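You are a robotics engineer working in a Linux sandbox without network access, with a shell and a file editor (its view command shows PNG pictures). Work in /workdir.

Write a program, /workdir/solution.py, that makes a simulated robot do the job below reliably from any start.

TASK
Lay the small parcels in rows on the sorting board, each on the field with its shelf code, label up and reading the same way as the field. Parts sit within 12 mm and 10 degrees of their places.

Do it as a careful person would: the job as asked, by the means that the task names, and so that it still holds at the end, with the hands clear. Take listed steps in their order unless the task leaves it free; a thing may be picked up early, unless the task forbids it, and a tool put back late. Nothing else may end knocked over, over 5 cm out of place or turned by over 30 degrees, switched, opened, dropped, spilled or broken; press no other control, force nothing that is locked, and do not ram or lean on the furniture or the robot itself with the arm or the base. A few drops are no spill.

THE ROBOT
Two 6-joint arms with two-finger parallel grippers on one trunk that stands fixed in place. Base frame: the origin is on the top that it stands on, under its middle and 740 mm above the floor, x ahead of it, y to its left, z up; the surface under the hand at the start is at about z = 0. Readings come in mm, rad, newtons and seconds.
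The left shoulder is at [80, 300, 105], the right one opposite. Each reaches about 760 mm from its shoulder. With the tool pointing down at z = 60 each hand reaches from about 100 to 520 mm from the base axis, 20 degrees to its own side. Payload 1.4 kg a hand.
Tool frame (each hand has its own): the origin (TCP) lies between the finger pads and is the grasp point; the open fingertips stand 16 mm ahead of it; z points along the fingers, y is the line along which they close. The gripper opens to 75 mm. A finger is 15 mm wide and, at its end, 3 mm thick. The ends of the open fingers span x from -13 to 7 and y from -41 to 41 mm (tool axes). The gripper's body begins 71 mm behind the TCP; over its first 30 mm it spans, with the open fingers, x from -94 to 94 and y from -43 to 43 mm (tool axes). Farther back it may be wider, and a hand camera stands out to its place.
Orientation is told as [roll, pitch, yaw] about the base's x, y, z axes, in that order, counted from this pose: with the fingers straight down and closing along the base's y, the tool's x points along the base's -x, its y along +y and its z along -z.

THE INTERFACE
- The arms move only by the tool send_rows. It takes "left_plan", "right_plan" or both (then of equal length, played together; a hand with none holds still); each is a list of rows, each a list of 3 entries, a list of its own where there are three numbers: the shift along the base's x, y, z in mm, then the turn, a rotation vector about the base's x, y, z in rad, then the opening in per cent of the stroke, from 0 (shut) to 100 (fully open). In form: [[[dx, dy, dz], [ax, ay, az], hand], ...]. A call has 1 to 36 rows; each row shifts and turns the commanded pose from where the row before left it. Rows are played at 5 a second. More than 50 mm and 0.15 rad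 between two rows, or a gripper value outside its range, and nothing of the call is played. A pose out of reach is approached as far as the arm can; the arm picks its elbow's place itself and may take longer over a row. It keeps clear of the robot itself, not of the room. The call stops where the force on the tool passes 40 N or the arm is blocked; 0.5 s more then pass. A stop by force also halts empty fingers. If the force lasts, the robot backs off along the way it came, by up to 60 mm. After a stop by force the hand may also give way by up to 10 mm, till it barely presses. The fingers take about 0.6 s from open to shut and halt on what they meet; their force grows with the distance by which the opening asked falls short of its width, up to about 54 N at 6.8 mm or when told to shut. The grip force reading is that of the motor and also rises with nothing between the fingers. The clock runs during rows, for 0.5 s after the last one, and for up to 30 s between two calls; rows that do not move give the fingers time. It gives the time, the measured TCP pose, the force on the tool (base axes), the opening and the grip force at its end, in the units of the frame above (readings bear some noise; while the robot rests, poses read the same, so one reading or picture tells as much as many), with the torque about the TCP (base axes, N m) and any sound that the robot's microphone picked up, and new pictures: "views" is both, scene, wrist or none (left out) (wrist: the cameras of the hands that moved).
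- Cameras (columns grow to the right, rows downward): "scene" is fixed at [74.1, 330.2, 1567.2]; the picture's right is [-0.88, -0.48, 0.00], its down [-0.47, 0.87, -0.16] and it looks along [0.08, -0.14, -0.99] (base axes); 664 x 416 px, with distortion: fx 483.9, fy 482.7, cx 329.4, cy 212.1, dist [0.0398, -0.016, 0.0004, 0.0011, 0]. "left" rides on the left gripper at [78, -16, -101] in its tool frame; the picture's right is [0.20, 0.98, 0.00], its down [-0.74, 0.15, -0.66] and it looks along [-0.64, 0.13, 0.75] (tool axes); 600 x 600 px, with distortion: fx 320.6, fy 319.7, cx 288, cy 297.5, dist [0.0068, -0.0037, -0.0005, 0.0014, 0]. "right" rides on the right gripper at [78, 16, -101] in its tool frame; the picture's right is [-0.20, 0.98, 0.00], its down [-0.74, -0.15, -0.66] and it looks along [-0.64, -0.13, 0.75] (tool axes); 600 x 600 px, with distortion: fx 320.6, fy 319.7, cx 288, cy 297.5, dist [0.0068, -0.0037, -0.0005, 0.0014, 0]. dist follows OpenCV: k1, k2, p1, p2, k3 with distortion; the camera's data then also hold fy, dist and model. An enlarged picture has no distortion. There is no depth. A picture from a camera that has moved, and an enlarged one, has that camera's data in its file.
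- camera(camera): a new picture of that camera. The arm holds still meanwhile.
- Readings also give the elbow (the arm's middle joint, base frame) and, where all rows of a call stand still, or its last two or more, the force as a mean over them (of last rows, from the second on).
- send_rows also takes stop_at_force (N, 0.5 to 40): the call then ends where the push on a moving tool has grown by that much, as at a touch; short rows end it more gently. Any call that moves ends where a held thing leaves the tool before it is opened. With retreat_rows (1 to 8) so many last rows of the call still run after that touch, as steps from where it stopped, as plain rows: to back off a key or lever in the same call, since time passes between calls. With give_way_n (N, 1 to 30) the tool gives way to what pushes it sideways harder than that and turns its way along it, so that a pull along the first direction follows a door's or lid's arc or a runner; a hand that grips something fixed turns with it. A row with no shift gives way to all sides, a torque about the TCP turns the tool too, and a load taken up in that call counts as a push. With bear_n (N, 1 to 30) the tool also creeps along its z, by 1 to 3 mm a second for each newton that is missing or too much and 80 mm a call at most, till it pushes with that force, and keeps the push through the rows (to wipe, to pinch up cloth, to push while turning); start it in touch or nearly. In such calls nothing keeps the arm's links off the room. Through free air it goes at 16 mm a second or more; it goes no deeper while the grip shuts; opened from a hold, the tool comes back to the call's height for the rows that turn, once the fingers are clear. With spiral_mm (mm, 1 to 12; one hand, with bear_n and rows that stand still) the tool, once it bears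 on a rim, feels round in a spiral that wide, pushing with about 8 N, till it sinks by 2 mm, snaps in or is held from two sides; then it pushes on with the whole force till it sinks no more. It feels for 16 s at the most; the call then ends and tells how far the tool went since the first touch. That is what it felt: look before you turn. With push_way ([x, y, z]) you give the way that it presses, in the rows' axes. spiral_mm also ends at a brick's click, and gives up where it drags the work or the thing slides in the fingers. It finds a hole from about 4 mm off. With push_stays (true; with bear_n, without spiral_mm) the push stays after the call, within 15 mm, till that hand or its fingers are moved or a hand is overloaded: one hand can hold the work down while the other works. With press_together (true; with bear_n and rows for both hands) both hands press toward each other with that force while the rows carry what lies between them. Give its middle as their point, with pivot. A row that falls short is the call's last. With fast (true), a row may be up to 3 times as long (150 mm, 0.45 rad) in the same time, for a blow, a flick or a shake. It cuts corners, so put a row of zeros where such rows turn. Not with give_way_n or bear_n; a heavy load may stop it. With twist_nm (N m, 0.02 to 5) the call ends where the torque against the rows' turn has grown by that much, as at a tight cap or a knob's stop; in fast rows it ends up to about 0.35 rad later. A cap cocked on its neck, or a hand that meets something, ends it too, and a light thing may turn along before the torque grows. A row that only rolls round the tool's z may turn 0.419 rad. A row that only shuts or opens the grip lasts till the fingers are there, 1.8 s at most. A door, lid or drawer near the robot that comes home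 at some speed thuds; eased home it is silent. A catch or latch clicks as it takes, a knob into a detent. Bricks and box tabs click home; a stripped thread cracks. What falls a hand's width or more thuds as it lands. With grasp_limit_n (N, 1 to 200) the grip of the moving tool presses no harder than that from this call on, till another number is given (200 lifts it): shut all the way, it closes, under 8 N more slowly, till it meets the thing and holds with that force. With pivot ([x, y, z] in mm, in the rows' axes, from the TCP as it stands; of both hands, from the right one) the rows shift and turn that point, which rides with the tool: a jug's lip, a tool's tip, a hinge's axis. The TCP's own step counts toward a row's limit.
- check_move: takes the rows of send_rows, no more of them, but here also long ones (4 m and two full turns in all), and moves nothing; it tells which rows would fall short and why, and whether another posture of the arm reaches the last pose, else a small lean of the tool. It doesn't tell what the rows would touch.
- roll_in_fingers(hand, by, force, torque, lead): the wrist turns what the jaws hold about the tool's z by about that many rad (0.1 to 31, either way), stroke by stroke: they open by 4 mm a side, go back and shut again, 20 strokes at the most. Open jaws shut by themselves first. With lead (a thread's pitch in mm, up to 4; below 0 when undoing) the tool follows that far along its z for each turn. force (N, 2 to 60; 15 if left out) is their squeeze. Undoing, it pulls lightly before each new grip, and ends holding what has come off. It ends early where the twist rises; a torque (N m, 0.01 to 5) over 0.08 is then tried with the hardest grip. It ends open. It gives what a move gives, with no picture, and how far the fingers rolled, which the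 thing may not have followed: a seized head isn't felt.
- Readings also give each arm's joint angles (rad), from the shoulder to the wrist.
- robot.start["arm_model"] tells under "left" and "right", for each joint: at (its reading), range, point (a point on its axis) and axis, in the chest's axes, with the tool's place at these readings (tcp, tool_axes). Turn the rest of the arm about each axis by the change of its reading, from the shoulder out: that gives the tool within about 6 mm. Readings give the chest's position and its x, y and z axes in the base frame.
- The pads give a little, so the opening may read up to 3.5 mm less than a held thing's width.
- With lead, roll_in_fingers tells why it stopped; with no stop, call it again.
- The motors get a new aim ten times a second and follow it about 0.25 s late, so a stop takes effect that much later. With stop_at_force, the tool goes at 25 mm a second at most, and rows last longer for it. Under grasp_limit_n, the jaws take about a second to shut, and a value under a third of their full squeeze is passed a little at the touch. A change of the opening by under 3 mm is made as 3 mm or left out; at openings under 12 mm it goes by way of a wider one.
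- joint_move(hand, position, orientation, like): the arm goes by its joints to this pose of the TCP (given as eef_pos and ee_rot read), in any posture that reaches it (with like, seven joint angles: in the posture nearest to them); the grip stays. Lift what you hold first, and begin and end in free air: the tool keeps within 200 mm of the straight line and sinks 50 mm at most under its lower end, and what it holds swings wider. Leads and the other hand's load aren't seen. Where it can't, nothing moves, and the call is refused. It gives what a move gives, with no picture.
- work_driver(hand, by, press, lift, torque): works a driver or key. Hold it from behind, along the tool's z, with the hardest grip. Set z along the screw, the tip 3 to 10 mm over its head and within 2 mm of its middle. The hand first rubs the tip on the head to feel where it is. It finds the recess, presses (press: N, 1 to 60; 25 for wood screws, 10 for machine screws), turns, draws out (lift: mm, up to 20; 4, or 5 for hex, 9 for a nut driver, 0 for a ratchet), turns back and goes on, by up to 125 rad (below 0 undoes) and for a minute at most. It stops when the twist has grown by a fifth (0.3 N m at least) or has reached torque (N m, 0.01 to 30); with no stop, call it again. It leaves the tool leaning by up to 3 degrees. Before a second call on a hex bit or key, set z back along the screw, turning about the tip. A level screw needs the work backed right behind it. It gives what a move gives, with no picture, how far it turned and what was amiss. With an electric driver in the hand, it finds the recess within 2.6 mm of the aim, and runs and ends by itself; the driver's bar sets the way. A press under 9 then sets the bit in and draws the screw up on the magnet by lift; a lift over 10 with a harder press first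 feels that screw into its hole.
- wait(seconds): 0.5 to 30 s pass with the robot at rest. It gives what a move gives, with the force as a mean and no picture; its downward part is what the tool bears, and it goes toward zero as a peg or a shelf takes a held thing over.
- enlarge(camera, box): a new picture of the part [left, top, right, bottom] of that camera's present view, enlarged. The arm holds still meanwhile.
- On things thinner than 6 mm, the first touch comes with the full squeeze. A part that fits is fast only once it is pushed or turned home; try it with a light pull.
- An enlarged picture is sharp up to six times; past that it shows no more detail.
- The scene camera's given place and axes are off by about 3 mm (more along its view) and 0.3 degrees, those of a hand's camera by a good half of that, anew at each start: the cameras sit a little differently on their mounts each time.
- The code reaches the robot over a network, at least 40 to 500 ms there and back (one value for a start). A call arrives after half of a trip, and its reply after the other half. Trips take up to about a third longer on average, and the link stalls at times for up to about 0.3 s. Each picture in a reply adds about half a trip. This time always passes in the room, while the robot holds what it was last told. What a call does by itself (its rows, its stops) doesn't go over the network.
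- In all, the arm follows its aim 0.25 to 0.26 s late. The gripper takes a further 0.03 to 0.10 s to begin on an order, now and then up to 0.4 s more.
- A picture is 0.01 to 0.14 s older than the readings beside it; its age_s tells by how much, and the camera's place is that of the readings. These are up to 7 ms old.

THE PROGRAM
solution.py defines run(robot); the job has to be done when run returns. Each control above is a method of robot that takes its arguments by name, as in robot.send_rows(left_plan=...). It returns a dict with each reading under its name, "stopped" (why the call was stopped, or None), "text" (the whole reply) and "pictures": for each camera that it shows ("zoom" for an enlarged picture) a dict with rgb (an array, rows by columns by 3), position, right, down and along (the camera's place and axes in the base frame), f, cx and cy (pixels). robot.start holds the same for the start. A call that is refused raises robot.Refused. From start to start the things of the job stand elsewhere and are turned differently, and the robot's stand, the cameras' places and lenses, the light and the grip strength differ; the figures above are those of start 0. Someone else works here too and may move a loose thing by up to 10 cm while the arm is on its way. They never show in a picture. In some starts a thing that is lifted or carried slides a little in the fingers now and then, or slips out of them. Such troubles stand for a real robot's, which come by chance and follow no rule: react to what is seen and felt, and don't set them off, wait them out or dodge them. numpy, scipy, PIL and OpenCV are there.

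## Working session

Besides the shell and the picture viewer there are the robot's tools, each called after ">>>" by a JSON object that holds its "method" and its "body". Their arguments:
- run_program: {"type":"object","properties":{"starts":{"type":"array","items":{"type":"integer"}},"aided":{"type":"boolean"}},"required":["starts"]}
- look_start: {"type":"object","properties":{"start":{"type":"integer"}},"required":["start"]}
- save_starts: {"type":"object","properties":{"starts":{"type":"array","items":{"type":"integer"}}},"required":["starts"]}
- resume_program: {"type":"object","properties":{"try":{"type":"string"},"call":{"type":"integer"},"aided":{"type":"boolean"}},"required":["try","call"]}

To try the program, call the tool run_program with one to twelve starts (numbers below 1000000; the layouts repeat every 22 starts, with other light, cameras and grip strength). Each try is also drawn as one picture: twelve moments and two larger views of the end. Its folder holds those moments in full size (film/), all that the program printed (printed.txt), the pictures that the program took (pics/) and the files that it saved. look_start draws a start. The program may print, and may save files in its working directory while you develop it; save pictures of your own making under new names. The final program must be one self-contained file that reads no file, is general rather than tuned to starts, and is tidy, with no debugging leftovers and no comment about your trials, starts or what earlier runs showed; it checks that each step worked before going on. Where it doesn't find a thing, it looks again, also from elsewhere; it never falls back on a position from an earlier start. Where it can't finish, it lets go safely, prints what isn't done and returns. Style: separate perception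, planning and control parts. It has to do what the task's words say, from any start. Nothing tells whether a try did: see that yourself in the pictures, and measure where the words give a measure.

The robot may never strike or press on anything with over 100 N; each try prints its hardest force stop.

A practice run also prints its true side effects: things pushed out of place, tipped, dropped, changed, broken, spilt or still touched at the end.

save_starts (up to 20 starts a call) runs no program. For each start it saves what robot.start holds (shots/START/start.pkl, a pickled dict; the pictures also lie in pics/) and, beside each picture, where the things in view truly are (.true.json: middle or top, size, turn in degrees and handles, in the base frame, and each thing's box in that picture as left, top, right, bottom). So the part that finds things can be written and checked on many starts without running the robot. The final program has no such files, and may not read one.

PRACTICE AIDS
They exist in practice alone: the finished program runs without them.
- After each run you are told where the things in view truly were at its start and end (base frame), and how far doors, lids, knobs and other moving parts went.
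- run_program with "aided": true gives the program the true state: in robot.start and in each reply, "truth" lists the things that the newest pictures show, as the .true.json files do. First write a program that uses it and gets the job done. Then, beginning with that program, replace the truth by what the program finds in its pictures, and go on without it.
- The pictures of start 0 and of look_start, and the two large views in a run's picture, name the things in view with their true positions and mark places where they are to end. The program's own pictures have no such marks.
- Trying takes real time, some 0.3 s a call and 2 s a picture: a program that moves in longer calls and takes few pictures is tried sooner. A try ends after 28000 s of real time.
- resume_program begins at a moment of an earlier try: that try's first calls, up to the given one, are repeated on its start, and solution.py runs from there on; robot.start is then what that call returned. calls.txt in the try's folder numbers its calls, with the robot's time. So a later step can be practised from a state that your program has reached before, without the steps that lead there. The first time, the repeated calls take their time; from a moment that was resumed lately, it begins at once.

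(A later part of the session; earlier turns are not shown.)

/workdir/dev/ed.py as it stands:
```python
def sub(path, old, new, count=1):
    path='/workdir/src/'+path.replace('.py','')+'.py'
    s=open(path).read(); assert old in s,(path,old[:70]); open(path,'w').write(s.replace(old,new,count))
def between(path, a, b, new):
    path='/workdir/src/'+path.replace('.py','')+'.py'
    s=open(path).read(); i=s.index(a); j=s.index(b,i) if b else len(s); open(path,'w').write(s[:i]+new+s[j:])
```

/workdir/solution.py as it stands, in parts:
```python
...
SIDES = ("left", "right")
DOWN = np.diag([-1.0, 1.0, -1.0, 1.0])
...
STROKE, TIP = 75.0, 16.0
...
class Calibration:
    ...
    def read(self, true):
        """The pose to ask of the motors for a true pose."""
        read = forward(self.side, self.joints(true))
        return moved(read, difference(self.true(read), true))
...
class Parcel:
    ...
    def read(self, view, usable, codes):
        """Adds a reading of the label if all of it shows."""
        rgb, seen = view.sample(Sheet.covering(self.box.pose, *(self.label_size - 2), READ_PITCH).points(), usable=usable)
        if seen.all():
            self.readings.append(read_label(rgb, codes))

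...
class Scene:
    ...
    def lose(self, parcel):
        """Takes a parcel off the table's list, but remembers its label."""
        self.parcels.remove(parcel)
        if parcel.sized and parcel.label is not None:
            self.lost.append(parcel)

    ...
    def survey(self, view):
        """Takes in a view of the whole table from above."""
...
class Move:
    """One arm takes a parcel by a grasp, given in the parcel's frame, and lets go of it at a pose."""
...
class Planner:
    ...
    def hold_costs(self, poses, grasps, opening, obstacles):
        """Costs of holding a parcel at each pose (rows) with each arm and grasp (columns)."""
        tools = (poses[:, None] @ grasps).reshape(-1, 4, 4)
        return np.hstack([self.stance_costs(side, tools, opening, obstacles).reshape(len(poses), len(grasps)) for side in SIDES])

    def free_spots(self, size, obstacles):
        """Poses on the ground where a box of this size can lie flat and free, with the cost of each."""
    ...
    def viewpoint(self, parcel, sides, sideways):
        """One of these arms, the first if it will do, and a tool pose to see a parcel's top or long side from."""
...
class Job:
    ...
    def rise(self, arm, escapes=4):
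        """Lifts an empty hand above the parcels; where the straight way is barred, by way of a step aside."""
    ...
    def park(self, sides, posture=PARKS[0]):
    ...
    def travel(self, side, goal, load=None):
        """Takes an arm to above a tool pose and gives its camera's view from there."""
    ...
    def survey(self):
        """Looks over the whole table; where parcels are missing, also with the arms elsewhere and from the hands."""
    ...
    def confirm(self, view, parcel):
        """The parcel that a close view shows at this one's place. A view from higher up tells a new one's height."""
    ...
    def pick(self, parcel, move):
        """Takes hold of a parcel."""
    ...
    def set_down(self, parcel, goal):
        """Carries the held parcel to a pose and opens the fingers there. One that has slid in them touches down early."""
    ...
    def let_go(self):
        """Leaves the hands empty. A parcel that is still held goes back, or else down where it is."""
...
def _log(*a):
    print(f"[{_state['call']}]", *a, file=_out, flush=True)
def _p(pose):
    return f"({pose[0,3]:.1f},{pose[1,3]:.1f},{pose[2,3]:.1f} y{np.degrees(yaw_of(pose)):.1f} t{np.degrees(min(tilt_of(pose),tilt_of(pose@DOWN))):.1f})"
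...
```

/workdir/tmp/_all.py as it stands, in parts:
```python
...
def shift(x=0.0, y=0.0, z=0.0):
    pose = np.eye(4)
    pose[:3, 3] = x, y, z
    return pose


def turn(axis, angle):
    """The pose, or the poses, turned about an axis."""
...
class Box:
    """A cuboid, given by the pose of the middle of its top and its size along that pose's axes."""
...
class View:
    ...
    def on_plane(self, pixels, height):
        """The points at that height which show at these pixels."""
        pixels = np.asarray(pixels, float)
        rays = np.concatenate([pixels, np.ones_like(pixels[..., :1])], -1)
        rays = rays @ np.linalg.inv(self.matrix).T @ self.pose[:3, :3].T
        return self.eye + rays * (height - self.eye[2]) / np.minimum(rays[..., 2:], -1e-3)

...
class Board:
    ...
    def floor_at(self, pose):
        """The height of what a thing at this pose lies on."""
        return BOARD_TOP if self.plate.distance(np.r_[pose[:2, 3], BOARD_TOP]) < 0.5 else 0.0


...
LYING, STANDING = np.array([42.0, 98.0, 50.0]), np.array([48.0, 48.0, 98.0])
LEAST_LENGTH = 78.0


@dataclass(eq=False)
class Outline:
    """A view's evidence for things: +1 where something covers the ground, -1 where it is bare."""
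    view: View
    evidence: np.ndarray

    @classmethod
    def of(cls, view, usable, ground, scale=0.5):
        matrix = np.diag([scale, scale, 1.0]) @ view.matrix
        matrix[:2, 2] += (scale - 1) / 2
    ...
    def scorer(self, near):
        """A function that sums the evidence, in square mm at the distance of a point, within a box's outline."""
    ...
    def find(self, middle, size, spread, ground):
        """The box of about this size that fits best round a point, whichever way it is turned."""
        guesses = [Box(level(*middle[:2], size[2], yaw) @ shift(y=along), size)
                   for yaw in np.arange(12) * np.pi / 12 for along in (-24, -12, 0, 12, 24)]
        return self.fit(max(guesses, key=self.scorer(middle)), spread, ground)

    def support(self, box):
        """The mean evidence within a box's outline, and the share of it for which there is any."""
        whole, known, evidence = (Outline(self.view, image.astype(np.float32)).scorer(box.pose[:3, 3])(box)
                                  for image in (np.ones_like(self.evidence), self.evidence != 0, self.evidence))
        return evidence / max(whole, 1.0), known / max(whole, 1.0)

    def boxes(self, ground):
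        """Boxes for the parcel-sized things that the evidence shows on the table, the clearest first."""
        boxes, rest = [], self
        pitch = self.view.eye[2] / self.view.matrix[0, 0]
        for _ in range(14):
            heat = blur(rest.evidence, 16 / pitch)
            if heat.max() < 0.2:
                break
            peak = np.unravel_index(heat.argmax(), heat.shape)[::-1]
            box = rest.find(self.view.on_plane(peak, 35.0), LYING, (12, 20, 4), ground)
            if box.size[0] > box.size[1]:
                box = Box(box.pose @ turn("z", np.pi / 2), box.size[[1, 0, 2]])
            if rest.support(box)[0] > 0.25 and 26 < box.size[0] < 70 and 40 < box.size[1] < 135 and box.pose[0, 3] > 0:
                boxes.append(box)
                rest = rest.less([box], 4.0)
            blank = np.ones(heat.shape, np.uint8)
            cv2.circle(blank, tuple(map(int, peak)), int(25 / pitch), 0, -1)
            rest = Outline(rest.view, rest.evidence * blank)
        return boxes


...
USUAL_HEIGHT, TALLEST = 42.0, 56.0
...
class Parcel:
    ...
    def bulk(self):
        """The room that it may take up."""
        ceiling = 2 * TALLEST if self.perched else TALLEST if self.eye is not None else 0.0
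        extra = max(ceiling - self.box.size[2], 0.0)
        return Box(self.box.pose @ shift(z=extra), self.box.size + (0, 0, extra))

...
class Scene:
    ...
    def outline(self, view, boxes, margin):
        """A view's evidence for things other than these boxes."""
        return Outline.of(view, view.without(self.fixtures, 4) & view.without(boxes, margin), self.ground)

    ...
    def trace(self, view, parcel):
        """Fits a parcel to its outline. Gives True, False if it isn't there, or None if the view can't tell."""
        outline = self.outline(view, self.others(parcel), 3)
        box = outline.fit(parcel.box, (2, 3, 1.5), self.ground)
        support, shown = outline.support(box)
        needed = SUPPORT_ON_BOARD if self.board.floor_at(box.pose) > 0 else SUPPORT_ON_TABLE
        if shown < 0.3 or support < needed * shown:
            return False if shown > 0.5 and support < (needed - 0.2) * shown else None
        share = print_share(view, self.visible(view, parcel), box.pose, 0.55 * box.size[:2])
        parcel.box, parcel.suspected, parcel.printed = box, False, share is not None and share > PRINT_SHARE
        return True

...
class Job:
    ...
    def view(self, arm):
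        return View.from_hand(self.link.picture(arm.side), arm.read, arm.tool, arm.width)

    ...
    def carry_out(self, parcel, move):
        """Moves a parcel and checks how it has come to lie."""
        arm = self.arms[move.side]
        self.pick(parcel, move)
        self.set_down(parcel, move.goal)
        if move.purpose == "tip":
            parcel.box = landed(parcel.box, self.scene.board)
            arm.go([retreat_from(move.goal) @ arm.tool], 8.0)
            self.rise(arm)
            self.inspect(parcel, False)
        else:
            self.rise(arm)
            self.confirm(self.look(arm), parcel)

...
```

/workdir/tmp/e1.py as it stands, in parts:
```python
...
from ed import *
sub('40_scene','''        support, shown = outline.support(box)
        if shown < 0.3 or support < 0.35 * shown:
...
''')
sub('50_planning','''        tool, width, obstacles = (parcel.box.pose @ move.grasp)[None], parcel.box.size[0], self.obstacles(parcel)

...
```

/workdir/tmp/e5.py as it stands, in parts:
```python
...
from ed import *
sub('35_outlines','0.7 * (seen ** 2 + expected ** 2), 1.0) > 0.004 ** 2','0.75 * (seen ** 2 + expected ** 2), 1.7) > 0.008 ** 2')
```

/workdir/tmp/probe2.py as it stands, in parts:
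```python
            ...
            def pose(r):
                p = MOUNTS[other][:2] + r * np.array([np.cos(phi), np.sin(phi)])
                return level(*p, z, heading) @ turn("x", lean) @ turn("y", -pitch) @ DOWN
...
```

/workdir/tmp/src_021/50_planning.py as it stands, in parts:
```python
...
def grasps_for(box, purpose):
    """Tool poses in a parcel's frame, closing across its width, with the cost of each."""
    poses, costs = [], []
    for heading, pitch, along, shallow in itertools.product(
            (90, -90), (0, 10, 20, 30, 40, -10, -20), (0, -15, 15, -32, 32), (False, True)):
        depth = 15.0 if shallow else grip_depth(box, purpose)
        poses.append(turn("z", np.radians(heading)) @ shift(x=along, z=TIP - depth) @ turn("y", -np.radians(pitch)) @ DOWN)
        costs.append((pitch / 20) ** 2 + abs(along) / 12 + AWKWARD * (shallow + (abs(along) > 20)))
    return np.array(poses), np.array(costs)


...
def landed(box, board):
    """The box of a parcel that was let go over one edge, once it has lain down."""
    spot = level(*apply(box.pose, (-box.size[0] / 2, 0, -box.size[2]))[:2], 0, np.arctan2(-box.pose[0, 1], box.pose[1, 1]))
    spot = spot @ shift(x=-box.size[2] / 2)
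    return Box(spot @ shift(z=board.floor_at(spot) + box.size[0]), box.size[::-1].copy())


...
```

```bash
cd /workdir && python3 - <<'E'
import sys; sys.path.insert(0,'dev')
from ed import *
sub('35_outlines','''LEAST_LENGTH = 78.0
''','''LEAST_LENGTH = 78.0


def stands(box):
    """Whether a parcel is on its end."""
    return box.size[2] > LEAST_LENGTH


def lengthwise(box):
    """The same box with its y along the longer side of its top."""
    return box if box.size[0] <= box.size[1] else Box(box.pose @ turn("z", np.pi / 2), box.size[[1, 0, 2]])
''')
sub('35_outlines','''            box = rest.find(self.view.on_plane(peak, 35.0), LYING, (12, 20, 4), ground)
            if box.size[0] > box.size[1]:
                box = Box(box.pose @ turn("z", np.pi / 2), box.size[[1, 0, 2]])
''','''            box = lengthwise(rest.find(self.view.on_plane(peak, 35.0), LYING, (12, 20, 4), ground))
''')
sub('35_outlines','''    def support(self, box):''','''    def rival(self, box, ground):
        """A box that stands where this one lies, or lies where it stands, if that is the likelier; else None."""
        middle = box.pose[:3, 3]
        other = self.find(middle, LYING if stands(box) else STANDING, (4, 4, 6), ground)
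        score, lead = self.scorer(middle), 1.08 if box.size.max() > LEAST_LENGTH else 0.95
        return lengthwise(other) if other.size.max() > LEAST_LENGTH and score(other) > lead * max(score(box), 0) else None

    def support(self, box):''')
sub('40_scene','''        ceiling = 2 * TALLEST if self.perched else TALLEST if self.eye is not None else 0.0
''','''        stubby = self.label is None and self.box.size[1] < LEAST_LENGTH
        ceiling = 2 * TALLEST if self.perched or stubby else TALLEST if self.eye is not None else 0.0
''')
sub('40_scene','''        support, shown = outline.support(box)
''','''        if (rival := outline.rival(box, self.ground)) is not None:
            box, parcel.faced = rival, False
        support, shown = outline.support(box)
''')
sub('50_planning','''    return Box(spot @ shift(z=board.floor_at(spot) + box.size[0]), box.size[::-1].copy())
''','''    lying = Box(spot @ shift(z=board.floor_at(spot) + box.size[0]), box.size[::-1].copy())
    return lengthwise(lying)
''')
sub('50_planning','''    poses, costs = [], []
    for heading, pitch, along, shallow in itertools.product(
            (90, -90), (0, 10, 20, 30, 40, -10, -20), (0, -15, 15, -32, 32), (False, True)):
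''','''    poses, costs, farthest = [], [], box.size[1] / 2 - 15
    for heading, pitch, along, shallow in itertools.product(
            (90, -90), (0, 10, 20, 30, 40, -10, -20), np.clip((0, -15, 15, -32, 32), -farthest, farthest), (False, True)):
''')
sub('70_job','''            parcel.box = landed(parcel.box, self.scene.board)
''','''            parcel.box, parcel.faced = landed(parcel.box, self.scene.board), parcel.faced and not stands(parcel.box)
            parcel.failures += 1
''')
E
grep -n "lengthwise(lying)" -B4 src/50_planning.py
```

```text
67-    """The box of a parcel that was let go over one edge, once it has lain down."""
68-    spot = level(*apply(box.pose, (-box.size[0] / 2, 0, -box.size[2]))[:2], 0, np.arctan2(-box.pose[0, 1], box.pose[1, 1]))
69-    spot = spot @ shift(x=-box.size[2] / 2)
70-    lying = Box(spot @ shift(z=board.floor_at(spot) + box.size[0]), box.size[::-1].copy())
71:    return lengthwise(lying)
```

```bash
cd /workdir && python3 - <<'E'
import sys; sys.path.insert(0,'dev')
from ed import *
sub('50_planning','''    lying = Box(spot @ shift(z=board.floor_at(spot) + box.size[0]), box.size[::-1].copy())
    return lengthwise(lying)
''','''    return lengthwise(Box(spot @ shift(z=board.floor_at(spot) + box.size[0]), box.size[::-1].copy()))
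''')
E
cat dev/build.sh; cat > dev/onend.py <<'E'


# ---------------- development: stands two parcels on end before the job ----------------
_work = Job.work
def _upend(self, parcel, rng):
    pl, box = self.planner, parcel.box
    side, tool = pl.viewpoint(parcel, self.sides, False)
    parcel = self.confirm(self.travel(side, tool), parcel); box = parcel.box
    obstacles = pl.obstacles(parcel)
    grasps = np.array([turn("z", np.radians(h)) @ shift(x=a, z=TIP - 29) @ turn("y", -np.radians(45)) @ DOWN for h in (90, -90) for a in (15, -15)])
    spots, costs = pl.free_spots(np.array([110., 110., 100.]), obstacles)
    costs = rng.random(len(spots)) * 3
    goals = np.concatenate([spots @ shift(z=box.size[1] / 2) @ turn("x", s * np.pi / 2) @ shift(z=box.size[2] / 2) for s in (1, -1)])
    total = pl.hold_costs(box.pose[None], grasps, STROKE, obstacles) + pl.hold_costs(goals, grasps, STROKE, obstacles) + np.tile(costs, 2)[:, None]
    down = np.tile((goals[:, None] @ grasps)[..., 2, 2], 2); total[down > -0.5] = np.inf
    high = np.tile((goals[:, None] @ grasps)[..., 2, 3], 2); total[high < 55] = np.inf
    if not np.isfinite(total).any() or total.min() > 8: return False
    r, c = np.unravel_index(total.argmin(), total.shape)
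    move = Move(SIDES[c // 4], grasps[c % 4], goals[r], "rest", 0.0); arm = self.arms[move.side]
    self.confirm(self.travel(move.side, box.pose @ move.grasp), parcel)
    self.pick(parcel, move); self.set_down(parcel, move.goal); self.rise(arm)
    return parcel
def _new_work(self):
    self.survey(); rng = np.random.default_rng(int(self.link.reply["left_eef_pos"][0] * 10)); done = []
    for parcel in rng.permutation([p for p in self.scene.parcels if p.label is not None]):
        try:
            if p := _upend(self, parcel, rng): done.append(p); _log("UPENDED", p.code, _p(p.box.pose))
        except Setback: self.let_go()
        if len(done) == 2: break
    self.park(SIDES)
    for p in done: self.scene.lose(p)
    _work(self)
Job.work = _new_work
E
dev/build.sh && cat dev/onend.py >> solution.py && python3 -c "import ast;ast.parse(open('solution.py').read())"
```

```text
#!/bin/bash
cd /workdir
if [ "$1" = final ]; then cat src/*.py > solution.py; else cat src/*.py dev/debug.py > solution.py; fi
python3 -c "import ast;ast.parse(open('solution.py').read())" && wc -l solution.py
2336 solution.py
```

>>> {"method": "run_program", "body": {"starts": [0,2,5,10], "aided": true}}

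```text
start 0: the program crashed; ended at 7 s after 12 calls; force stops 0; side effects: none; picture: runs/022_start0/film.png
truly, at the start (base frame, mm): small parcel middle [418.0, 399.0, 25.0], turned -62.0 degrees; small parcel middle [217.0, -368.0, 21.0], turned 7.0 degrees; small parcel middle [426.0, 589.0, 27.0], turned 100.0 degrees; small parcel middle [352.0, -149.0, 27.0], turned -180.0 degrees; small parcel middle [395.0, 488.0, 23.0], turned -87.0 degrees; small parcel middle [436.0, -230.0, 20.0], turned 88.0 degrees; small parcel middle [174.0, 495.0, 17.0], turned -82.0 degrees; small parcel middle [261.0, 386.0, 27.0], turned 0.0 degrees; small parcel middle [356.0, -363.0, 19.0], turned 129.0 degrees; small parcel middle [118.0, -107.0, 24.0], turned -69.0 degrees; small parcel middle [216.0, 611.0, 16.0], turned -144.0 degrees; small parcel middle [202.0, -235.0, 22.0], turned -116.0 degrees
truly, at the end (base frame, mm): small parcel middle [418.0, 399.0, 25.0], turned -62.0 degrees; small parcel middle [217.0, -368.0, 21.0], turned 7.0 degrees; small parcel middle [426.0, 589.0, 27.0], turned 100.0 degrees; small parcel middle [352.0, -149.0, 27.0], turned -180.0 degrees; small parcel middle [395.0, 488.0, 23.0], turned -87.0 degrees; small parcel middle [436.0, -230.0, 20.0], turned 88.0 degrees; small parcel middle [174.0, 495.0, 17.0], turned -82.0 degrees; small parcel middle [261.0, 386.0, 27.0], turned 0.0 degrees; small parcel middle [356.0, -363.0, 19.0], turned 129.0 degrees; small parcel middle [118.0, -107.0, 24.0], turned -69.0 degrees; small parcel middle [216.0, 611.0, 16.0], turned -144.0 degrees; small parcel middle [202.0, -235.0, 22.0], turned -116.0 degrees
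Traceback (most recent call last):
  File "solution.py", line 2333, in run
    _run(_Recorder(robot))
    ~~~~^^^^^^^^^^^^^^^^^^
  File "solution.py", line 2257, in run
    job.work()
    ~~~~~~~~^^
  File "solution.py", line 2360, in _new_work
    self.survey(); rng = np.random.default_rng(int(self.link.reply["left_eef_pos"][0] * 10)); done = []
                         ~~~~~~~~~~~~~~~~~~~~~^^^^^^^^^^^^^^^^^^^^^^^^^^^^^^^^^^^^^^^^^^^^^^
  File "numpy/random/_generator.pyx", line 5082, in numpy.random._generator.default_rng
  File "numpy/random/_pcg64.pyx", line 123, in numpy.random._pcg64.PCG64.__init__
  File "numpy/random/bit_generator.pyx", line 535, in numpy.random.bit_generator.BitGenerator.__init__
  File "numpy/random/bit_generator.pyx", line 315, in numpy.random.bit_generator.SeedSequence.__init__
  File "numpy/random/bit_generator.pyx", line 389, in numpy.random.bit_generator.SeedSequence.get_assembled_entropy
  File "numpy/random/bit_generator.pyx", line 140, in numpy.random.bit_generator._coerce_to_uint32_array
  File "numpy/random/bit_generator.pyx", line 70, in numpy.random.bit_generator._int_to_uint32_array
ValueError: expected non-negative integer

start 2: the program crashed; ended at 9 s after 14 calls; force stops 0; side effects: none; picture: runs/022_start2/film.png
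truly, at the start (base frame, mm): small parcel middle [388.0, 89.0, 25.0], turned 105.0 degrees; small parcel middle [70.0, -497.0, 21.0], turned 151.0 degrees; small parcel middle [214.0, 305.0, 27.0], turned 93.0 degrees; small parcel middle [429.0, -457.0, 27.0], turned -76.0 degrees; small parcel middle [373.0, 177.0, 23.0], turned -100.0 degrees; small parcel middle [323.0, -471.0, 20.0], turned -162.0 degrees; small parcel middle [180.0, 205.0, 17.0], turned 68.0 degrees; small parcel middle [216.0, 93.0, 27.0], turned 83.0 degrees; small parcel middle [439.0, -675.0, 19.0], turned -153.0 degrees; small parcel middle [198.0, -486.0, 24.0], turned 164.0 degrees; small parcel middle [339.0, 330.0, 16.0], turned 118.0 degrees; small parcel middle [264.0, -701.0, 22.0], turned 104.0 degrees; star plate middle [275.0, 695.0, 11.0], turned 90.0 degrees
truly, at the end (base frame, mm): small parcel middle [388.0, 89.0, 25.0], turned 105.0 degrees; small parcel middle [70.0, -497.0, 21.0], turned 151.0 degrees; small parcel middle [214.0, 305.0, 27.0], turned 93.0 degrees; small parcel middle [429.0, -457.0, 27.0], turned -76.0 degrees; small parcel middle [373.0, 177.0, 23.0], turned -100.0 degrees; small parcel middle [323.0, -471.0, 20.0], turned -162.0 degrees; small parcel middle [180.0, 205.0, 17.0], turned 68.0 degrees; small parcel middle [216.0, 93.0, 27.0], turned 83.0 degrees; small parcel middle [439.0, -675.0, 19.0], turned -153.0 degrees; small parcel middle [198.0, -486.0, 24.0], turned 164.0 degrees; small parcel middle [339.0, 330.0, 16.0], turned 118.0 degrees; small parcel middle [264.0, -701.0, 22.0], turned 104.0 degrees; star plate middle [275.0, 695.0, 11.0], turned 90.0 degrees; trolley wheel middle [215.0, 835.0, 14.0], turned 90.0 degrees
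Traceback (most recent call last):
  File "solution.py", line 2333, in run
    _run(_Recorder(robot))
    ~~~~^^^^^^^^^^^^^^^^^^
  File "solution.py", line 2257, in run
    job.work()
    ~~~~~~~~^^
  File "solution.py", line 2360, in _new_work
    self.survey(); rng = np.random.default_rng(int(self.link.reply["left_eef_pos"][0] * 10)); done = []
                         ~~~~~~~~~~~~~~~~~~~~~^^^^^^^^^^^^^^^^^^^^^^^^^^^^^^^^^^^^^^^^^^^^^^
  File "numpy/random/_generator.pyx", line 5082, in numpy.random._generator.default_rng
  File "numpy/random/_pcg64.pyx", line 123, in numpy.random._pcg64.PCG64.__init__
  File "numpy/random/bit_generator.pyx", line 535, in numpy.random.bit_generator.BitGenerator.__init__
  File "numpy/random/bit_generator.pyx", line 315, in numpy.random.bit_generator.SeedSequence.__init__
  File "numpy/random/bit_generator.pyx", line 389, in numpy.random.bit_generator.SeedSequence.get_assembled_entropy
  File "numpy/random/bit_generator.pyx", line 140, in numpy.random.bit_generator._coerce_to_uint32_array
  File "numpy/random/bit_generator.pyx", line 70, in numpy.random.bit_generator._int_to_uint32_array
ValueError: expected non-negative integer

start 5: the program crashed; ended at 7 s after 13 calls; force stops 0; side effects: none; picture: runs/022_start5/film.png
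truly, at the start (base frame, mm): small parcel middle [408.0, 561.0, 25.0], turned 107.0 degrees; small parcel middle [198.0, -169.0, 21.0], turned 33.0 degrees; small parcel middle [339.0, 766.0, 27.0], turned -68.0 degrees; small parcel middle [428.0, -61.0, 27.0], turned -122.0 degrees; small parcel middle [189.0, 748.0, 23.0], turned 103.0 degrees; small parcel middle [202.0, -303.0, 20.0], turned -119.0 degrees; small parcel middle [72.0, 531.0, 17.0], turned -11.0 degrees; small parcel middle [250.0, 485.0, 27.0], turned -146.0 degrees; small parcel middle [416.0, -174.0, 19.0], turned -62.0 degrees; small parcel middle [218.0, -44.0, 24.0], turned -75.0 degrees; small parcel middle [445.0, 689.0, 16.0], turned 4.0 degrees; small parcel middle [381.0, -286.0, 22.0], turned 36.0 degrees
truly, at the end (base frame, mm): small parcel middle [408.0, 561.0, 25.0], turned 107.0 degrees; small parcel middle [198.0, -169.0, 21.0], turned 33.0 degrees; small parcel middle [339.0, 766.0, 27.0], turned -68.0 degrees; small parcel middle [428.0, -61.0, 27.0], turned -122.0 degrees; small parcel middle [189.0, 748.0, 23.0], turned 103.0 degrees; small parcel middle [202.0, -303.0, 20.0], turned -119.0 degrees; small parcel middle [72.0, 531.0, 17.0], turned -11.0 degrees; small parcel middle [250.0, 485.0, 27.0], turned -146.0 degrees; small parcel middle [416.0, -174.0, 19.0], turned -62.0 degrees; small parcel middle [218.0, -44.0, 24.0], turned -75.0 degrees; small parcel middle [445.0, 689.0, 16.0], turned 4.0 degrees; small parcel middle [381.0, -286.0, 22.0], turned 36.0 degrees
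Traceback (most recent call last):
  File "solution.py", line 2333, in run
    _run(_Recorder(robot))
    ~~~~^^^^^^^^^^^^^^^^^^
  File "solution.py", line 2257, in run
    job.work()
    ~~~~~~~~^^
  File "solution.py", line 2360, in _new_work
    self.survey(); rng = np.random.default_rng(int(self.link.reply["left_eef_pos"][0] * 10)); done = []
                         ~~~~~~~~~~~~~~~~~~~~~^^^^^^^^^^^^^^^^^^^^^^^^^^^^^^^^^^^^^^^^^^^^^^
  File "numpy/random/_generator.pyx", line 5082, in numpy.random._generator.default_rng
  File "numpy/random/_pcg64.pyx", line 123, in numpy.random._pcg64.PCG64.__init__
  File "numpy/random/bit_generator.pyx", line 535, in numpy.random.bit_generator.BitGenerator.__init__
  File "numpy/random/bit_generator.pyx", line 315, in numpy.random.bit_generator.SeedSequence.__init__
  File "numpy/random/bit_generator.pyx", line 389, in numpy.random.bit_generator.SeedSequence.get_assembled_entropy
  File "numpy/random/bit_generator.pyx", line 140, in numpy.random.bit_generator._coerce_to_uint32_array
  File "numpy/random/bit_generator.pyx", line 70, in numpy.random.bit_generator._int_to_uint32_array
ValueError: expected non-negative integer

start 10: the program crashed; ended at 8 s after 14 calls; force stops 0; side effects: none; picture: runs/022_start10/film.png
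truly, at the start (base frame, mm): small parcel middle [415.0, 107.0, 25.0], turned -77.0 degrees; small parcel middle [203.0, -607.0, 21.0], turned 87.0 degrees; small parcel middle [356.0, 306.0, 27.0], turned -33.0 degrees; small parcel middle [376.0, -438.0, 27.0], turned -86.0 degrees; small parcel middle [425.0, 197.0, 23.0], turned -98.0 degrees; small parcel middle [396.0, -547.0, 20.0], turned 92.0 degrees; small parcel middle [213.0, 205.0, 17.0], turned 78.0 degrees; small parcel middle [156.0, 103.0, 27.0], turned 0.0 degrees; small parcel middle [434.0, -669.0, 19.0], turned -5.0 degrees; small parcel middle [258.0, -434.0, 24.0], turned -96.0 degrees; small parcel middle [254.0, 323.0, 16.0], turned 21.0 degrees; small parcel middle [145.0, -496.0, 22.0], turned 84.0 degrees; star plate middle [275.0, 695.0, 11.0], turned 90.0 degrees
truly, at the end (base frame, mm): small parcel middle [415.0, 107.0, 25.0], turned -77.0 degrees; small parcel middle [203.0, -607.0, 21.0], turned 87.0 degrees; small parcel middle [356.0, 306.0, 27.0], turned -33.0 degrees; small parcel middle [376.0, -438.0, 27.0], turned -86.0 degrees; small parcel middle [425.0, 197.0, 23.0], turned -98.0 degrees; small parcel middle [396.0, -547.0, 20.0], turned 92.0 degrees; small parcel middle [213.0, 205.0, 17.0], turned 78.0 degrees; small parcel middle [156.0, 103.0, 27.0], turned 0.0 degrees; small parcel middle [434.0, -669.0, 19.0], turned -5.0 degrees; small parcel middle [258.0, -434.0, 24.0], turned -96.0 degrees; small parcel middle [254.0, 323.0, 16.0], turned 21.0 degrees; small parcel middle [145.0, -496.0, 22.0], turned 84.0 degrees; star plate middle [275.0, 695.0, 11.0], turned 90.0 degrees
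Traceback (most recent call last):
  File "solution.py", line 2333, in run
    _run(_Recorder(robot))
    ~~~~^^^^^^^^^^^^^^^^^^
  File "solution.py", line 2257, in run
    job.work()
    ~~~~~~~~^^
  File "solution.py", line 2360, in _new_work
    self.survey(); rng = np.random.default_rng(int(self.link.reply["left_eef_pos"][0] * 10)); done = []
                         ~~~~~~~~~~~~~~~~~~~~~^^^^^^^^^^^^^^^^^^^^^^^^^^^^^^^^^^^^^^^^^^^^^^
  File "numpy/random/_generator.pyx", line 5082, in numpy.random._generator.default_rng
  File "numpy/random/_pcg64.pyx", line 123, in numpy.random._pcg64.PCG64.__init__
  File "numpy/random/bit_generator.pyx", line 535, in numpy.random.bit_generator.BitGenerator.__init__
  File "numpy/random/bit_generator.pyx", line 315, in numpy.random.bit_generator.SeedSequence.__init__
  File "numpy/random/bit_generator.pyx", line 389, in numpy.random.bit_generator.SeedSequence.get_assembled_entropy
  File "numpy/random/bit_generator.pyx", line 140, in numpy.random.bit_generator._coerce_to_uint32_array
  File "numpy/random/bit_generator.pyx", line 70, in numpy.random.bit_generator._int_to_uint32_array
ValueError: expected non-negative integer
```

```bash
cd /workdir && sed -i 's/default_rng(int(self.link.reply\["left_eef_pos"\]\[0\] \* 10))/default_rng(abs(int(self.link.reply["left_eef_pos"][0] * 10)))/' dev/onend.py && dev/build.sh && cat dev/onend.py >> solution.py
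```

```text
2336 solution.py
```

>>> {"method": "run_program", "body": {"starts": [0,2,5,10], "aided": true}}

```text
start 0: the program ran to its end; ended at 922 s after 437 calls; force stops 0; side effects: none; picture: runs/023_start0/film.png
truly, at the start (base frame, mm): small parcel middle [418.0, 399.0, 25.0], turned -62.0 degrees; small parcel middle [217.0, -368.0, 21.0], turned 7.0 degrees; small parcel middle [426.0, 589.0, 27.0], turned 100.0 degrees; small parcel middle [352.0, -149.0, 27.0], turned -180.0 degrees; small parcel middle [395.0, 488.0, 23.0], turned -87.0 degrees; small parcel middle [436.0, -230.0, 20.0], turned 88.0 degrees; small parcel middle [174.0, 495.0, 17.0], turned -82.0 degrees; small parcel middle [261.0, 386.0, 27.0], turned 0.0 degrees; small parcel middle [356.0, -363.0, 19.0], turned 129.0 degrees; small parcel middle [118.0, -107.0, 24.0], turned -69.0 degrees; small parcel middle [216.0, 611.0, 16.0], turned -144.0 degrees; small parcel middle [202.0, -235.0, 22.0], turned -116.0 degrees
truly, at the end (base frame, mm): small parcel middle [237.0, -48.0, 30.0], turned 90.0 degrees; small parcel middle [236.0, 23.0, 26.0], turned 90.0 degrees; small parcel middle [235.0, 95.0, 32.0], turned 90.0 degrees; small parcel middle [234.0, 167.0, 23.0], turned 91.0 degrees; small parcel middle [235.0, 238.0, 28.0], turned 90.0 degrees; small parcel middle [235.0, 308.0, 25.0], turned 90.0 degrees; small parcel middle [377.0, -46.0, 22.0], turned 91.0 degrees; small parcel middle [376.0, 22.0, 28.0], turned 90.0 degrees; small parcel middle [377.0, 94.0, 24.0], turned 90.0 degrees; small parcel middle [375.0, 168.0, 29.0], turned 91.0 degrees; small parcel middle [375.0, 236.0, 21.0], turned 90.0 degrees; small parcel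 middle [375.0, 309.0, 27.0], turned 90.0 degrees
Looking again: a parcel isn't where it was expected.
Every parcel lies on its field.

start 2: the program ran to its end; ended at 776 s after 382 calls; force stops 0; side effects: none; picture: runs/023_start2/film.png
truly, at the start (base frame, mm): small parcel middle [388.0, 89.0, 25.0], turned 105.0 degrees; small parcel middle [70.0, -497.0, 21.0], turned 151.0 degrees; small parcel middle [214.0, 305.0, 27.0], turned 93.0 degrees; small parcel middle [429.0, -457.0, 27.0], turned -76.0 degrees; small parcel middle [373.0, 177.0, 23.0], turned -100.0 degrees; small parcel middle [323.0, -471.0, 20.0], turned -162.0 degrees; small parcel middle [180.0, 205.0, 17.0], turned 68.0 degrees; small parcel middle [216.0, 93.0, 27.0], turned 83.0 degrees; small parcel middle [439.0, -675.0, 19.0], turned -153.0 degrees; small parcel middle [198.0, -486.0, 24.0], turned 164.0 degrees; small parcel middle [339.0, 330.0, 16.0], turned 118.0 degrees; small parcel middle [264.0, -701.0, 22.0], turned 104.0 degrees; star plate middle [275.0, 695.0, 11.0], turned 90.0 degrees
truly, at the end (base frame, mm): small parcel middle [238.0, -348.0, 30.0], turned 90.0 degrees; small parcel middle [236.0, -277.0, 26.0], turned 90.0 degrees; small parcel middle [237.0, -207.0, 32.0], turned 89.0 degrees; small parcel middle [234.0, -135.0, 23.0], turned 90.0 degrees; small parcel middle [235.0, -62.0, 28.0], turned 90.0 degrees; small parcel middle [235.0, 8.0, 25.0], turned 91.0 degrees; small parcel middle [376.0, -350.0, 22.0], turned 90.0 degrees; small parcel middle [377.0, -278.0, 28.0], turned 90.0 degrees; small parcel middle [376.0, -207.0, 24.0], turned 90.0 degrees; small parcel middle [377.0, -134.0, 29.0], turned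 90.0 degrees; small parcel middle [376.0, -65.0, 21.0], turned 90.0 degrees; small parcel middle [376.0, 7.0, 27.0], turned 90.0 degrees; star plate middle [275.0, 695.0, 11.0], turned 90.0 degrees; trolley wheel middle [215.0, 835.0, 14.0], turned 90.0 degrees
Looking again: the left arm didn't get through (stopped in row 7 (left hand): the held thing left the tool; the commanded pose is now the measured one).
Every parcel lies on its field.

start 5: the program ran to its end; ended at 1035 s after 510 calls; force stops 0; side effects: none; picture: runs/023_start5/film.png
truly, at the start (base frame, mm): small parcel middle [408.0, 561.0, 25.0], turned 107.0 degrees; small parcel middle [198.0, -169.0, 21.0], turned 33.0 degrees; small parcel middle [339.0, 766.0, 27.0], turned -68.0 degrees; small parcel middle [428.0, -61.0, 27.0], turned -122.0 degrees; small parcel middle [189.0, 748.0, 23.0], turned 103.0 degrees; small parcel middle [202.0, -303.0, 20.0], turned -119.0 degrees; small parcel middle [72.0, 531.0, 17.0], turned -11.0 degrees; small parcel middle [250.0, 485.0, 27.0], turned -146.0 degrees; small parcel middle [416.0, -174.0, 19.0], turned -62.0 degrees; small parcel middle [218.0, -44.0, 24.0], turned -75.0 degrees; small parcel middle [445.0, 689.0, 16.0], turned 4.0 degrees; small parcel middle [381.0, -286.0, 22.0], turned 36.0 degrees
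truly, at the end (base frame, mm): small parcel middle [240.0, 52.0, 30.0], turned 90.0 degrees; small parcel middle [237.0, 124.0, 26.0], turned 90.0 degrees; small parcel middle [233.0, 196.0, 32.0], turned 90.0 degrees; small parcel middle [237.0, 266.0, 23.0], turned 90.0 degrees; small parcel middle [237.0, 336.0, 28.0], turned 90.0 degrees; small parcel middle [239.0, 409.0, 25.0], turned 91.0 degrees; small parcel middle [379.0, 52.0, 22.0], turned 90.0 degrees; small parcel middle [377.0, 124.0, 28.0], turned 90.0 degrees; small parcel middle [375.0, 197.0, 24.0], turned 90.0 degrees; small parcel middle [375.0, 266.0, 29.0], turned 90.0 degrees; small parcel middle [379.0, 338.0, 21.0], turned 90.0 degrees; small parcel middle [378.0, 408.0, 27.0], turned 90.0 degrees
Looking again: the fingers can't get down beside a parcel.
Looking again: a parcel has moved from under the hand.
Every parcel lies on its field.

start 10: the program ran to its end; ended at 953 s after 447 calls; force stops 0; side effects: none; picture: runs/023_start10/film.png
truly, at the start (base frame, mm): small parcel middle [415.0, 107.0, 25.0], turned -77.0 degrees; small parcel middle [203.0, -607.0, 21.0], turned 87.0 degrees; small parcel middle [356.0, 306.0, 27.0], turned -33.0 degrees; small parcel middle [376.0, -438.0, 27.0], turned -86.0 degrees; small parcel middle [425.0, 197.0, 23.0], turned -98.0 degrees; small parcel middle [396.0, -547.0, 20.0], turned 92.0 degrees; small parcel middle [213.0, 205.0, 17.0], turned 78.0 degrees; small parcel middle [156.0, 103.0, 27.0], turned 0.0 degrees; small parcel middle [434.0, -669.0, 19.0], turned -5.0 degrees; small parcel middle [258.0, -434.0, 24.0], turned -96.0 degrees; small parcel middle [254.0, 323.0, 16.0], turned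 21.0 degrees; small parcel middle [145.0, -496.0, 22.0], turned 84.0 degrees; star plate middle [275.0, 695.0, 11.0], turned 90.0 degrees
truly, at the end (base frame, mm): small parcel middle [236.0, -348.0, 30.0], turned 90.0 degrees; small parcel middle [235.0, -275.0, 26.0], turned 90.0 degrees; small parcel middle [235.0, -206.0, 32.0], turned 90.0 degrees; small parcel middle [237.0, -134.0, 23.0], turned 90.0 degrees; small parcel middle [234.0, -66.0, 28.0], turned 89.0 degrees; small parcel middle [234.0, 10.0, 25.0], turned 90.0 degrees; small parcel middle [377.0, -348.0, 22.0], turned 90.0 degrees; small parcel middle [376.0, -277.0, 28.0], turned 90.0 degrees; small parcel middle [379.0, -204.0, 24.0], turned 90.0 degrees; small parcel middle [375.0, -134.0, 29.0], turned 90.0 degrees; small parcel middle [377.0, -64.0, 21.0], turned 90.0 degrees; small parcel middle [372.0, 8.0, 27.0], turned 90.0 degrees; star plate middle [275.0, 695.0, 11.0], turned 90.0 degrees
Every parcel lies on its field.
```

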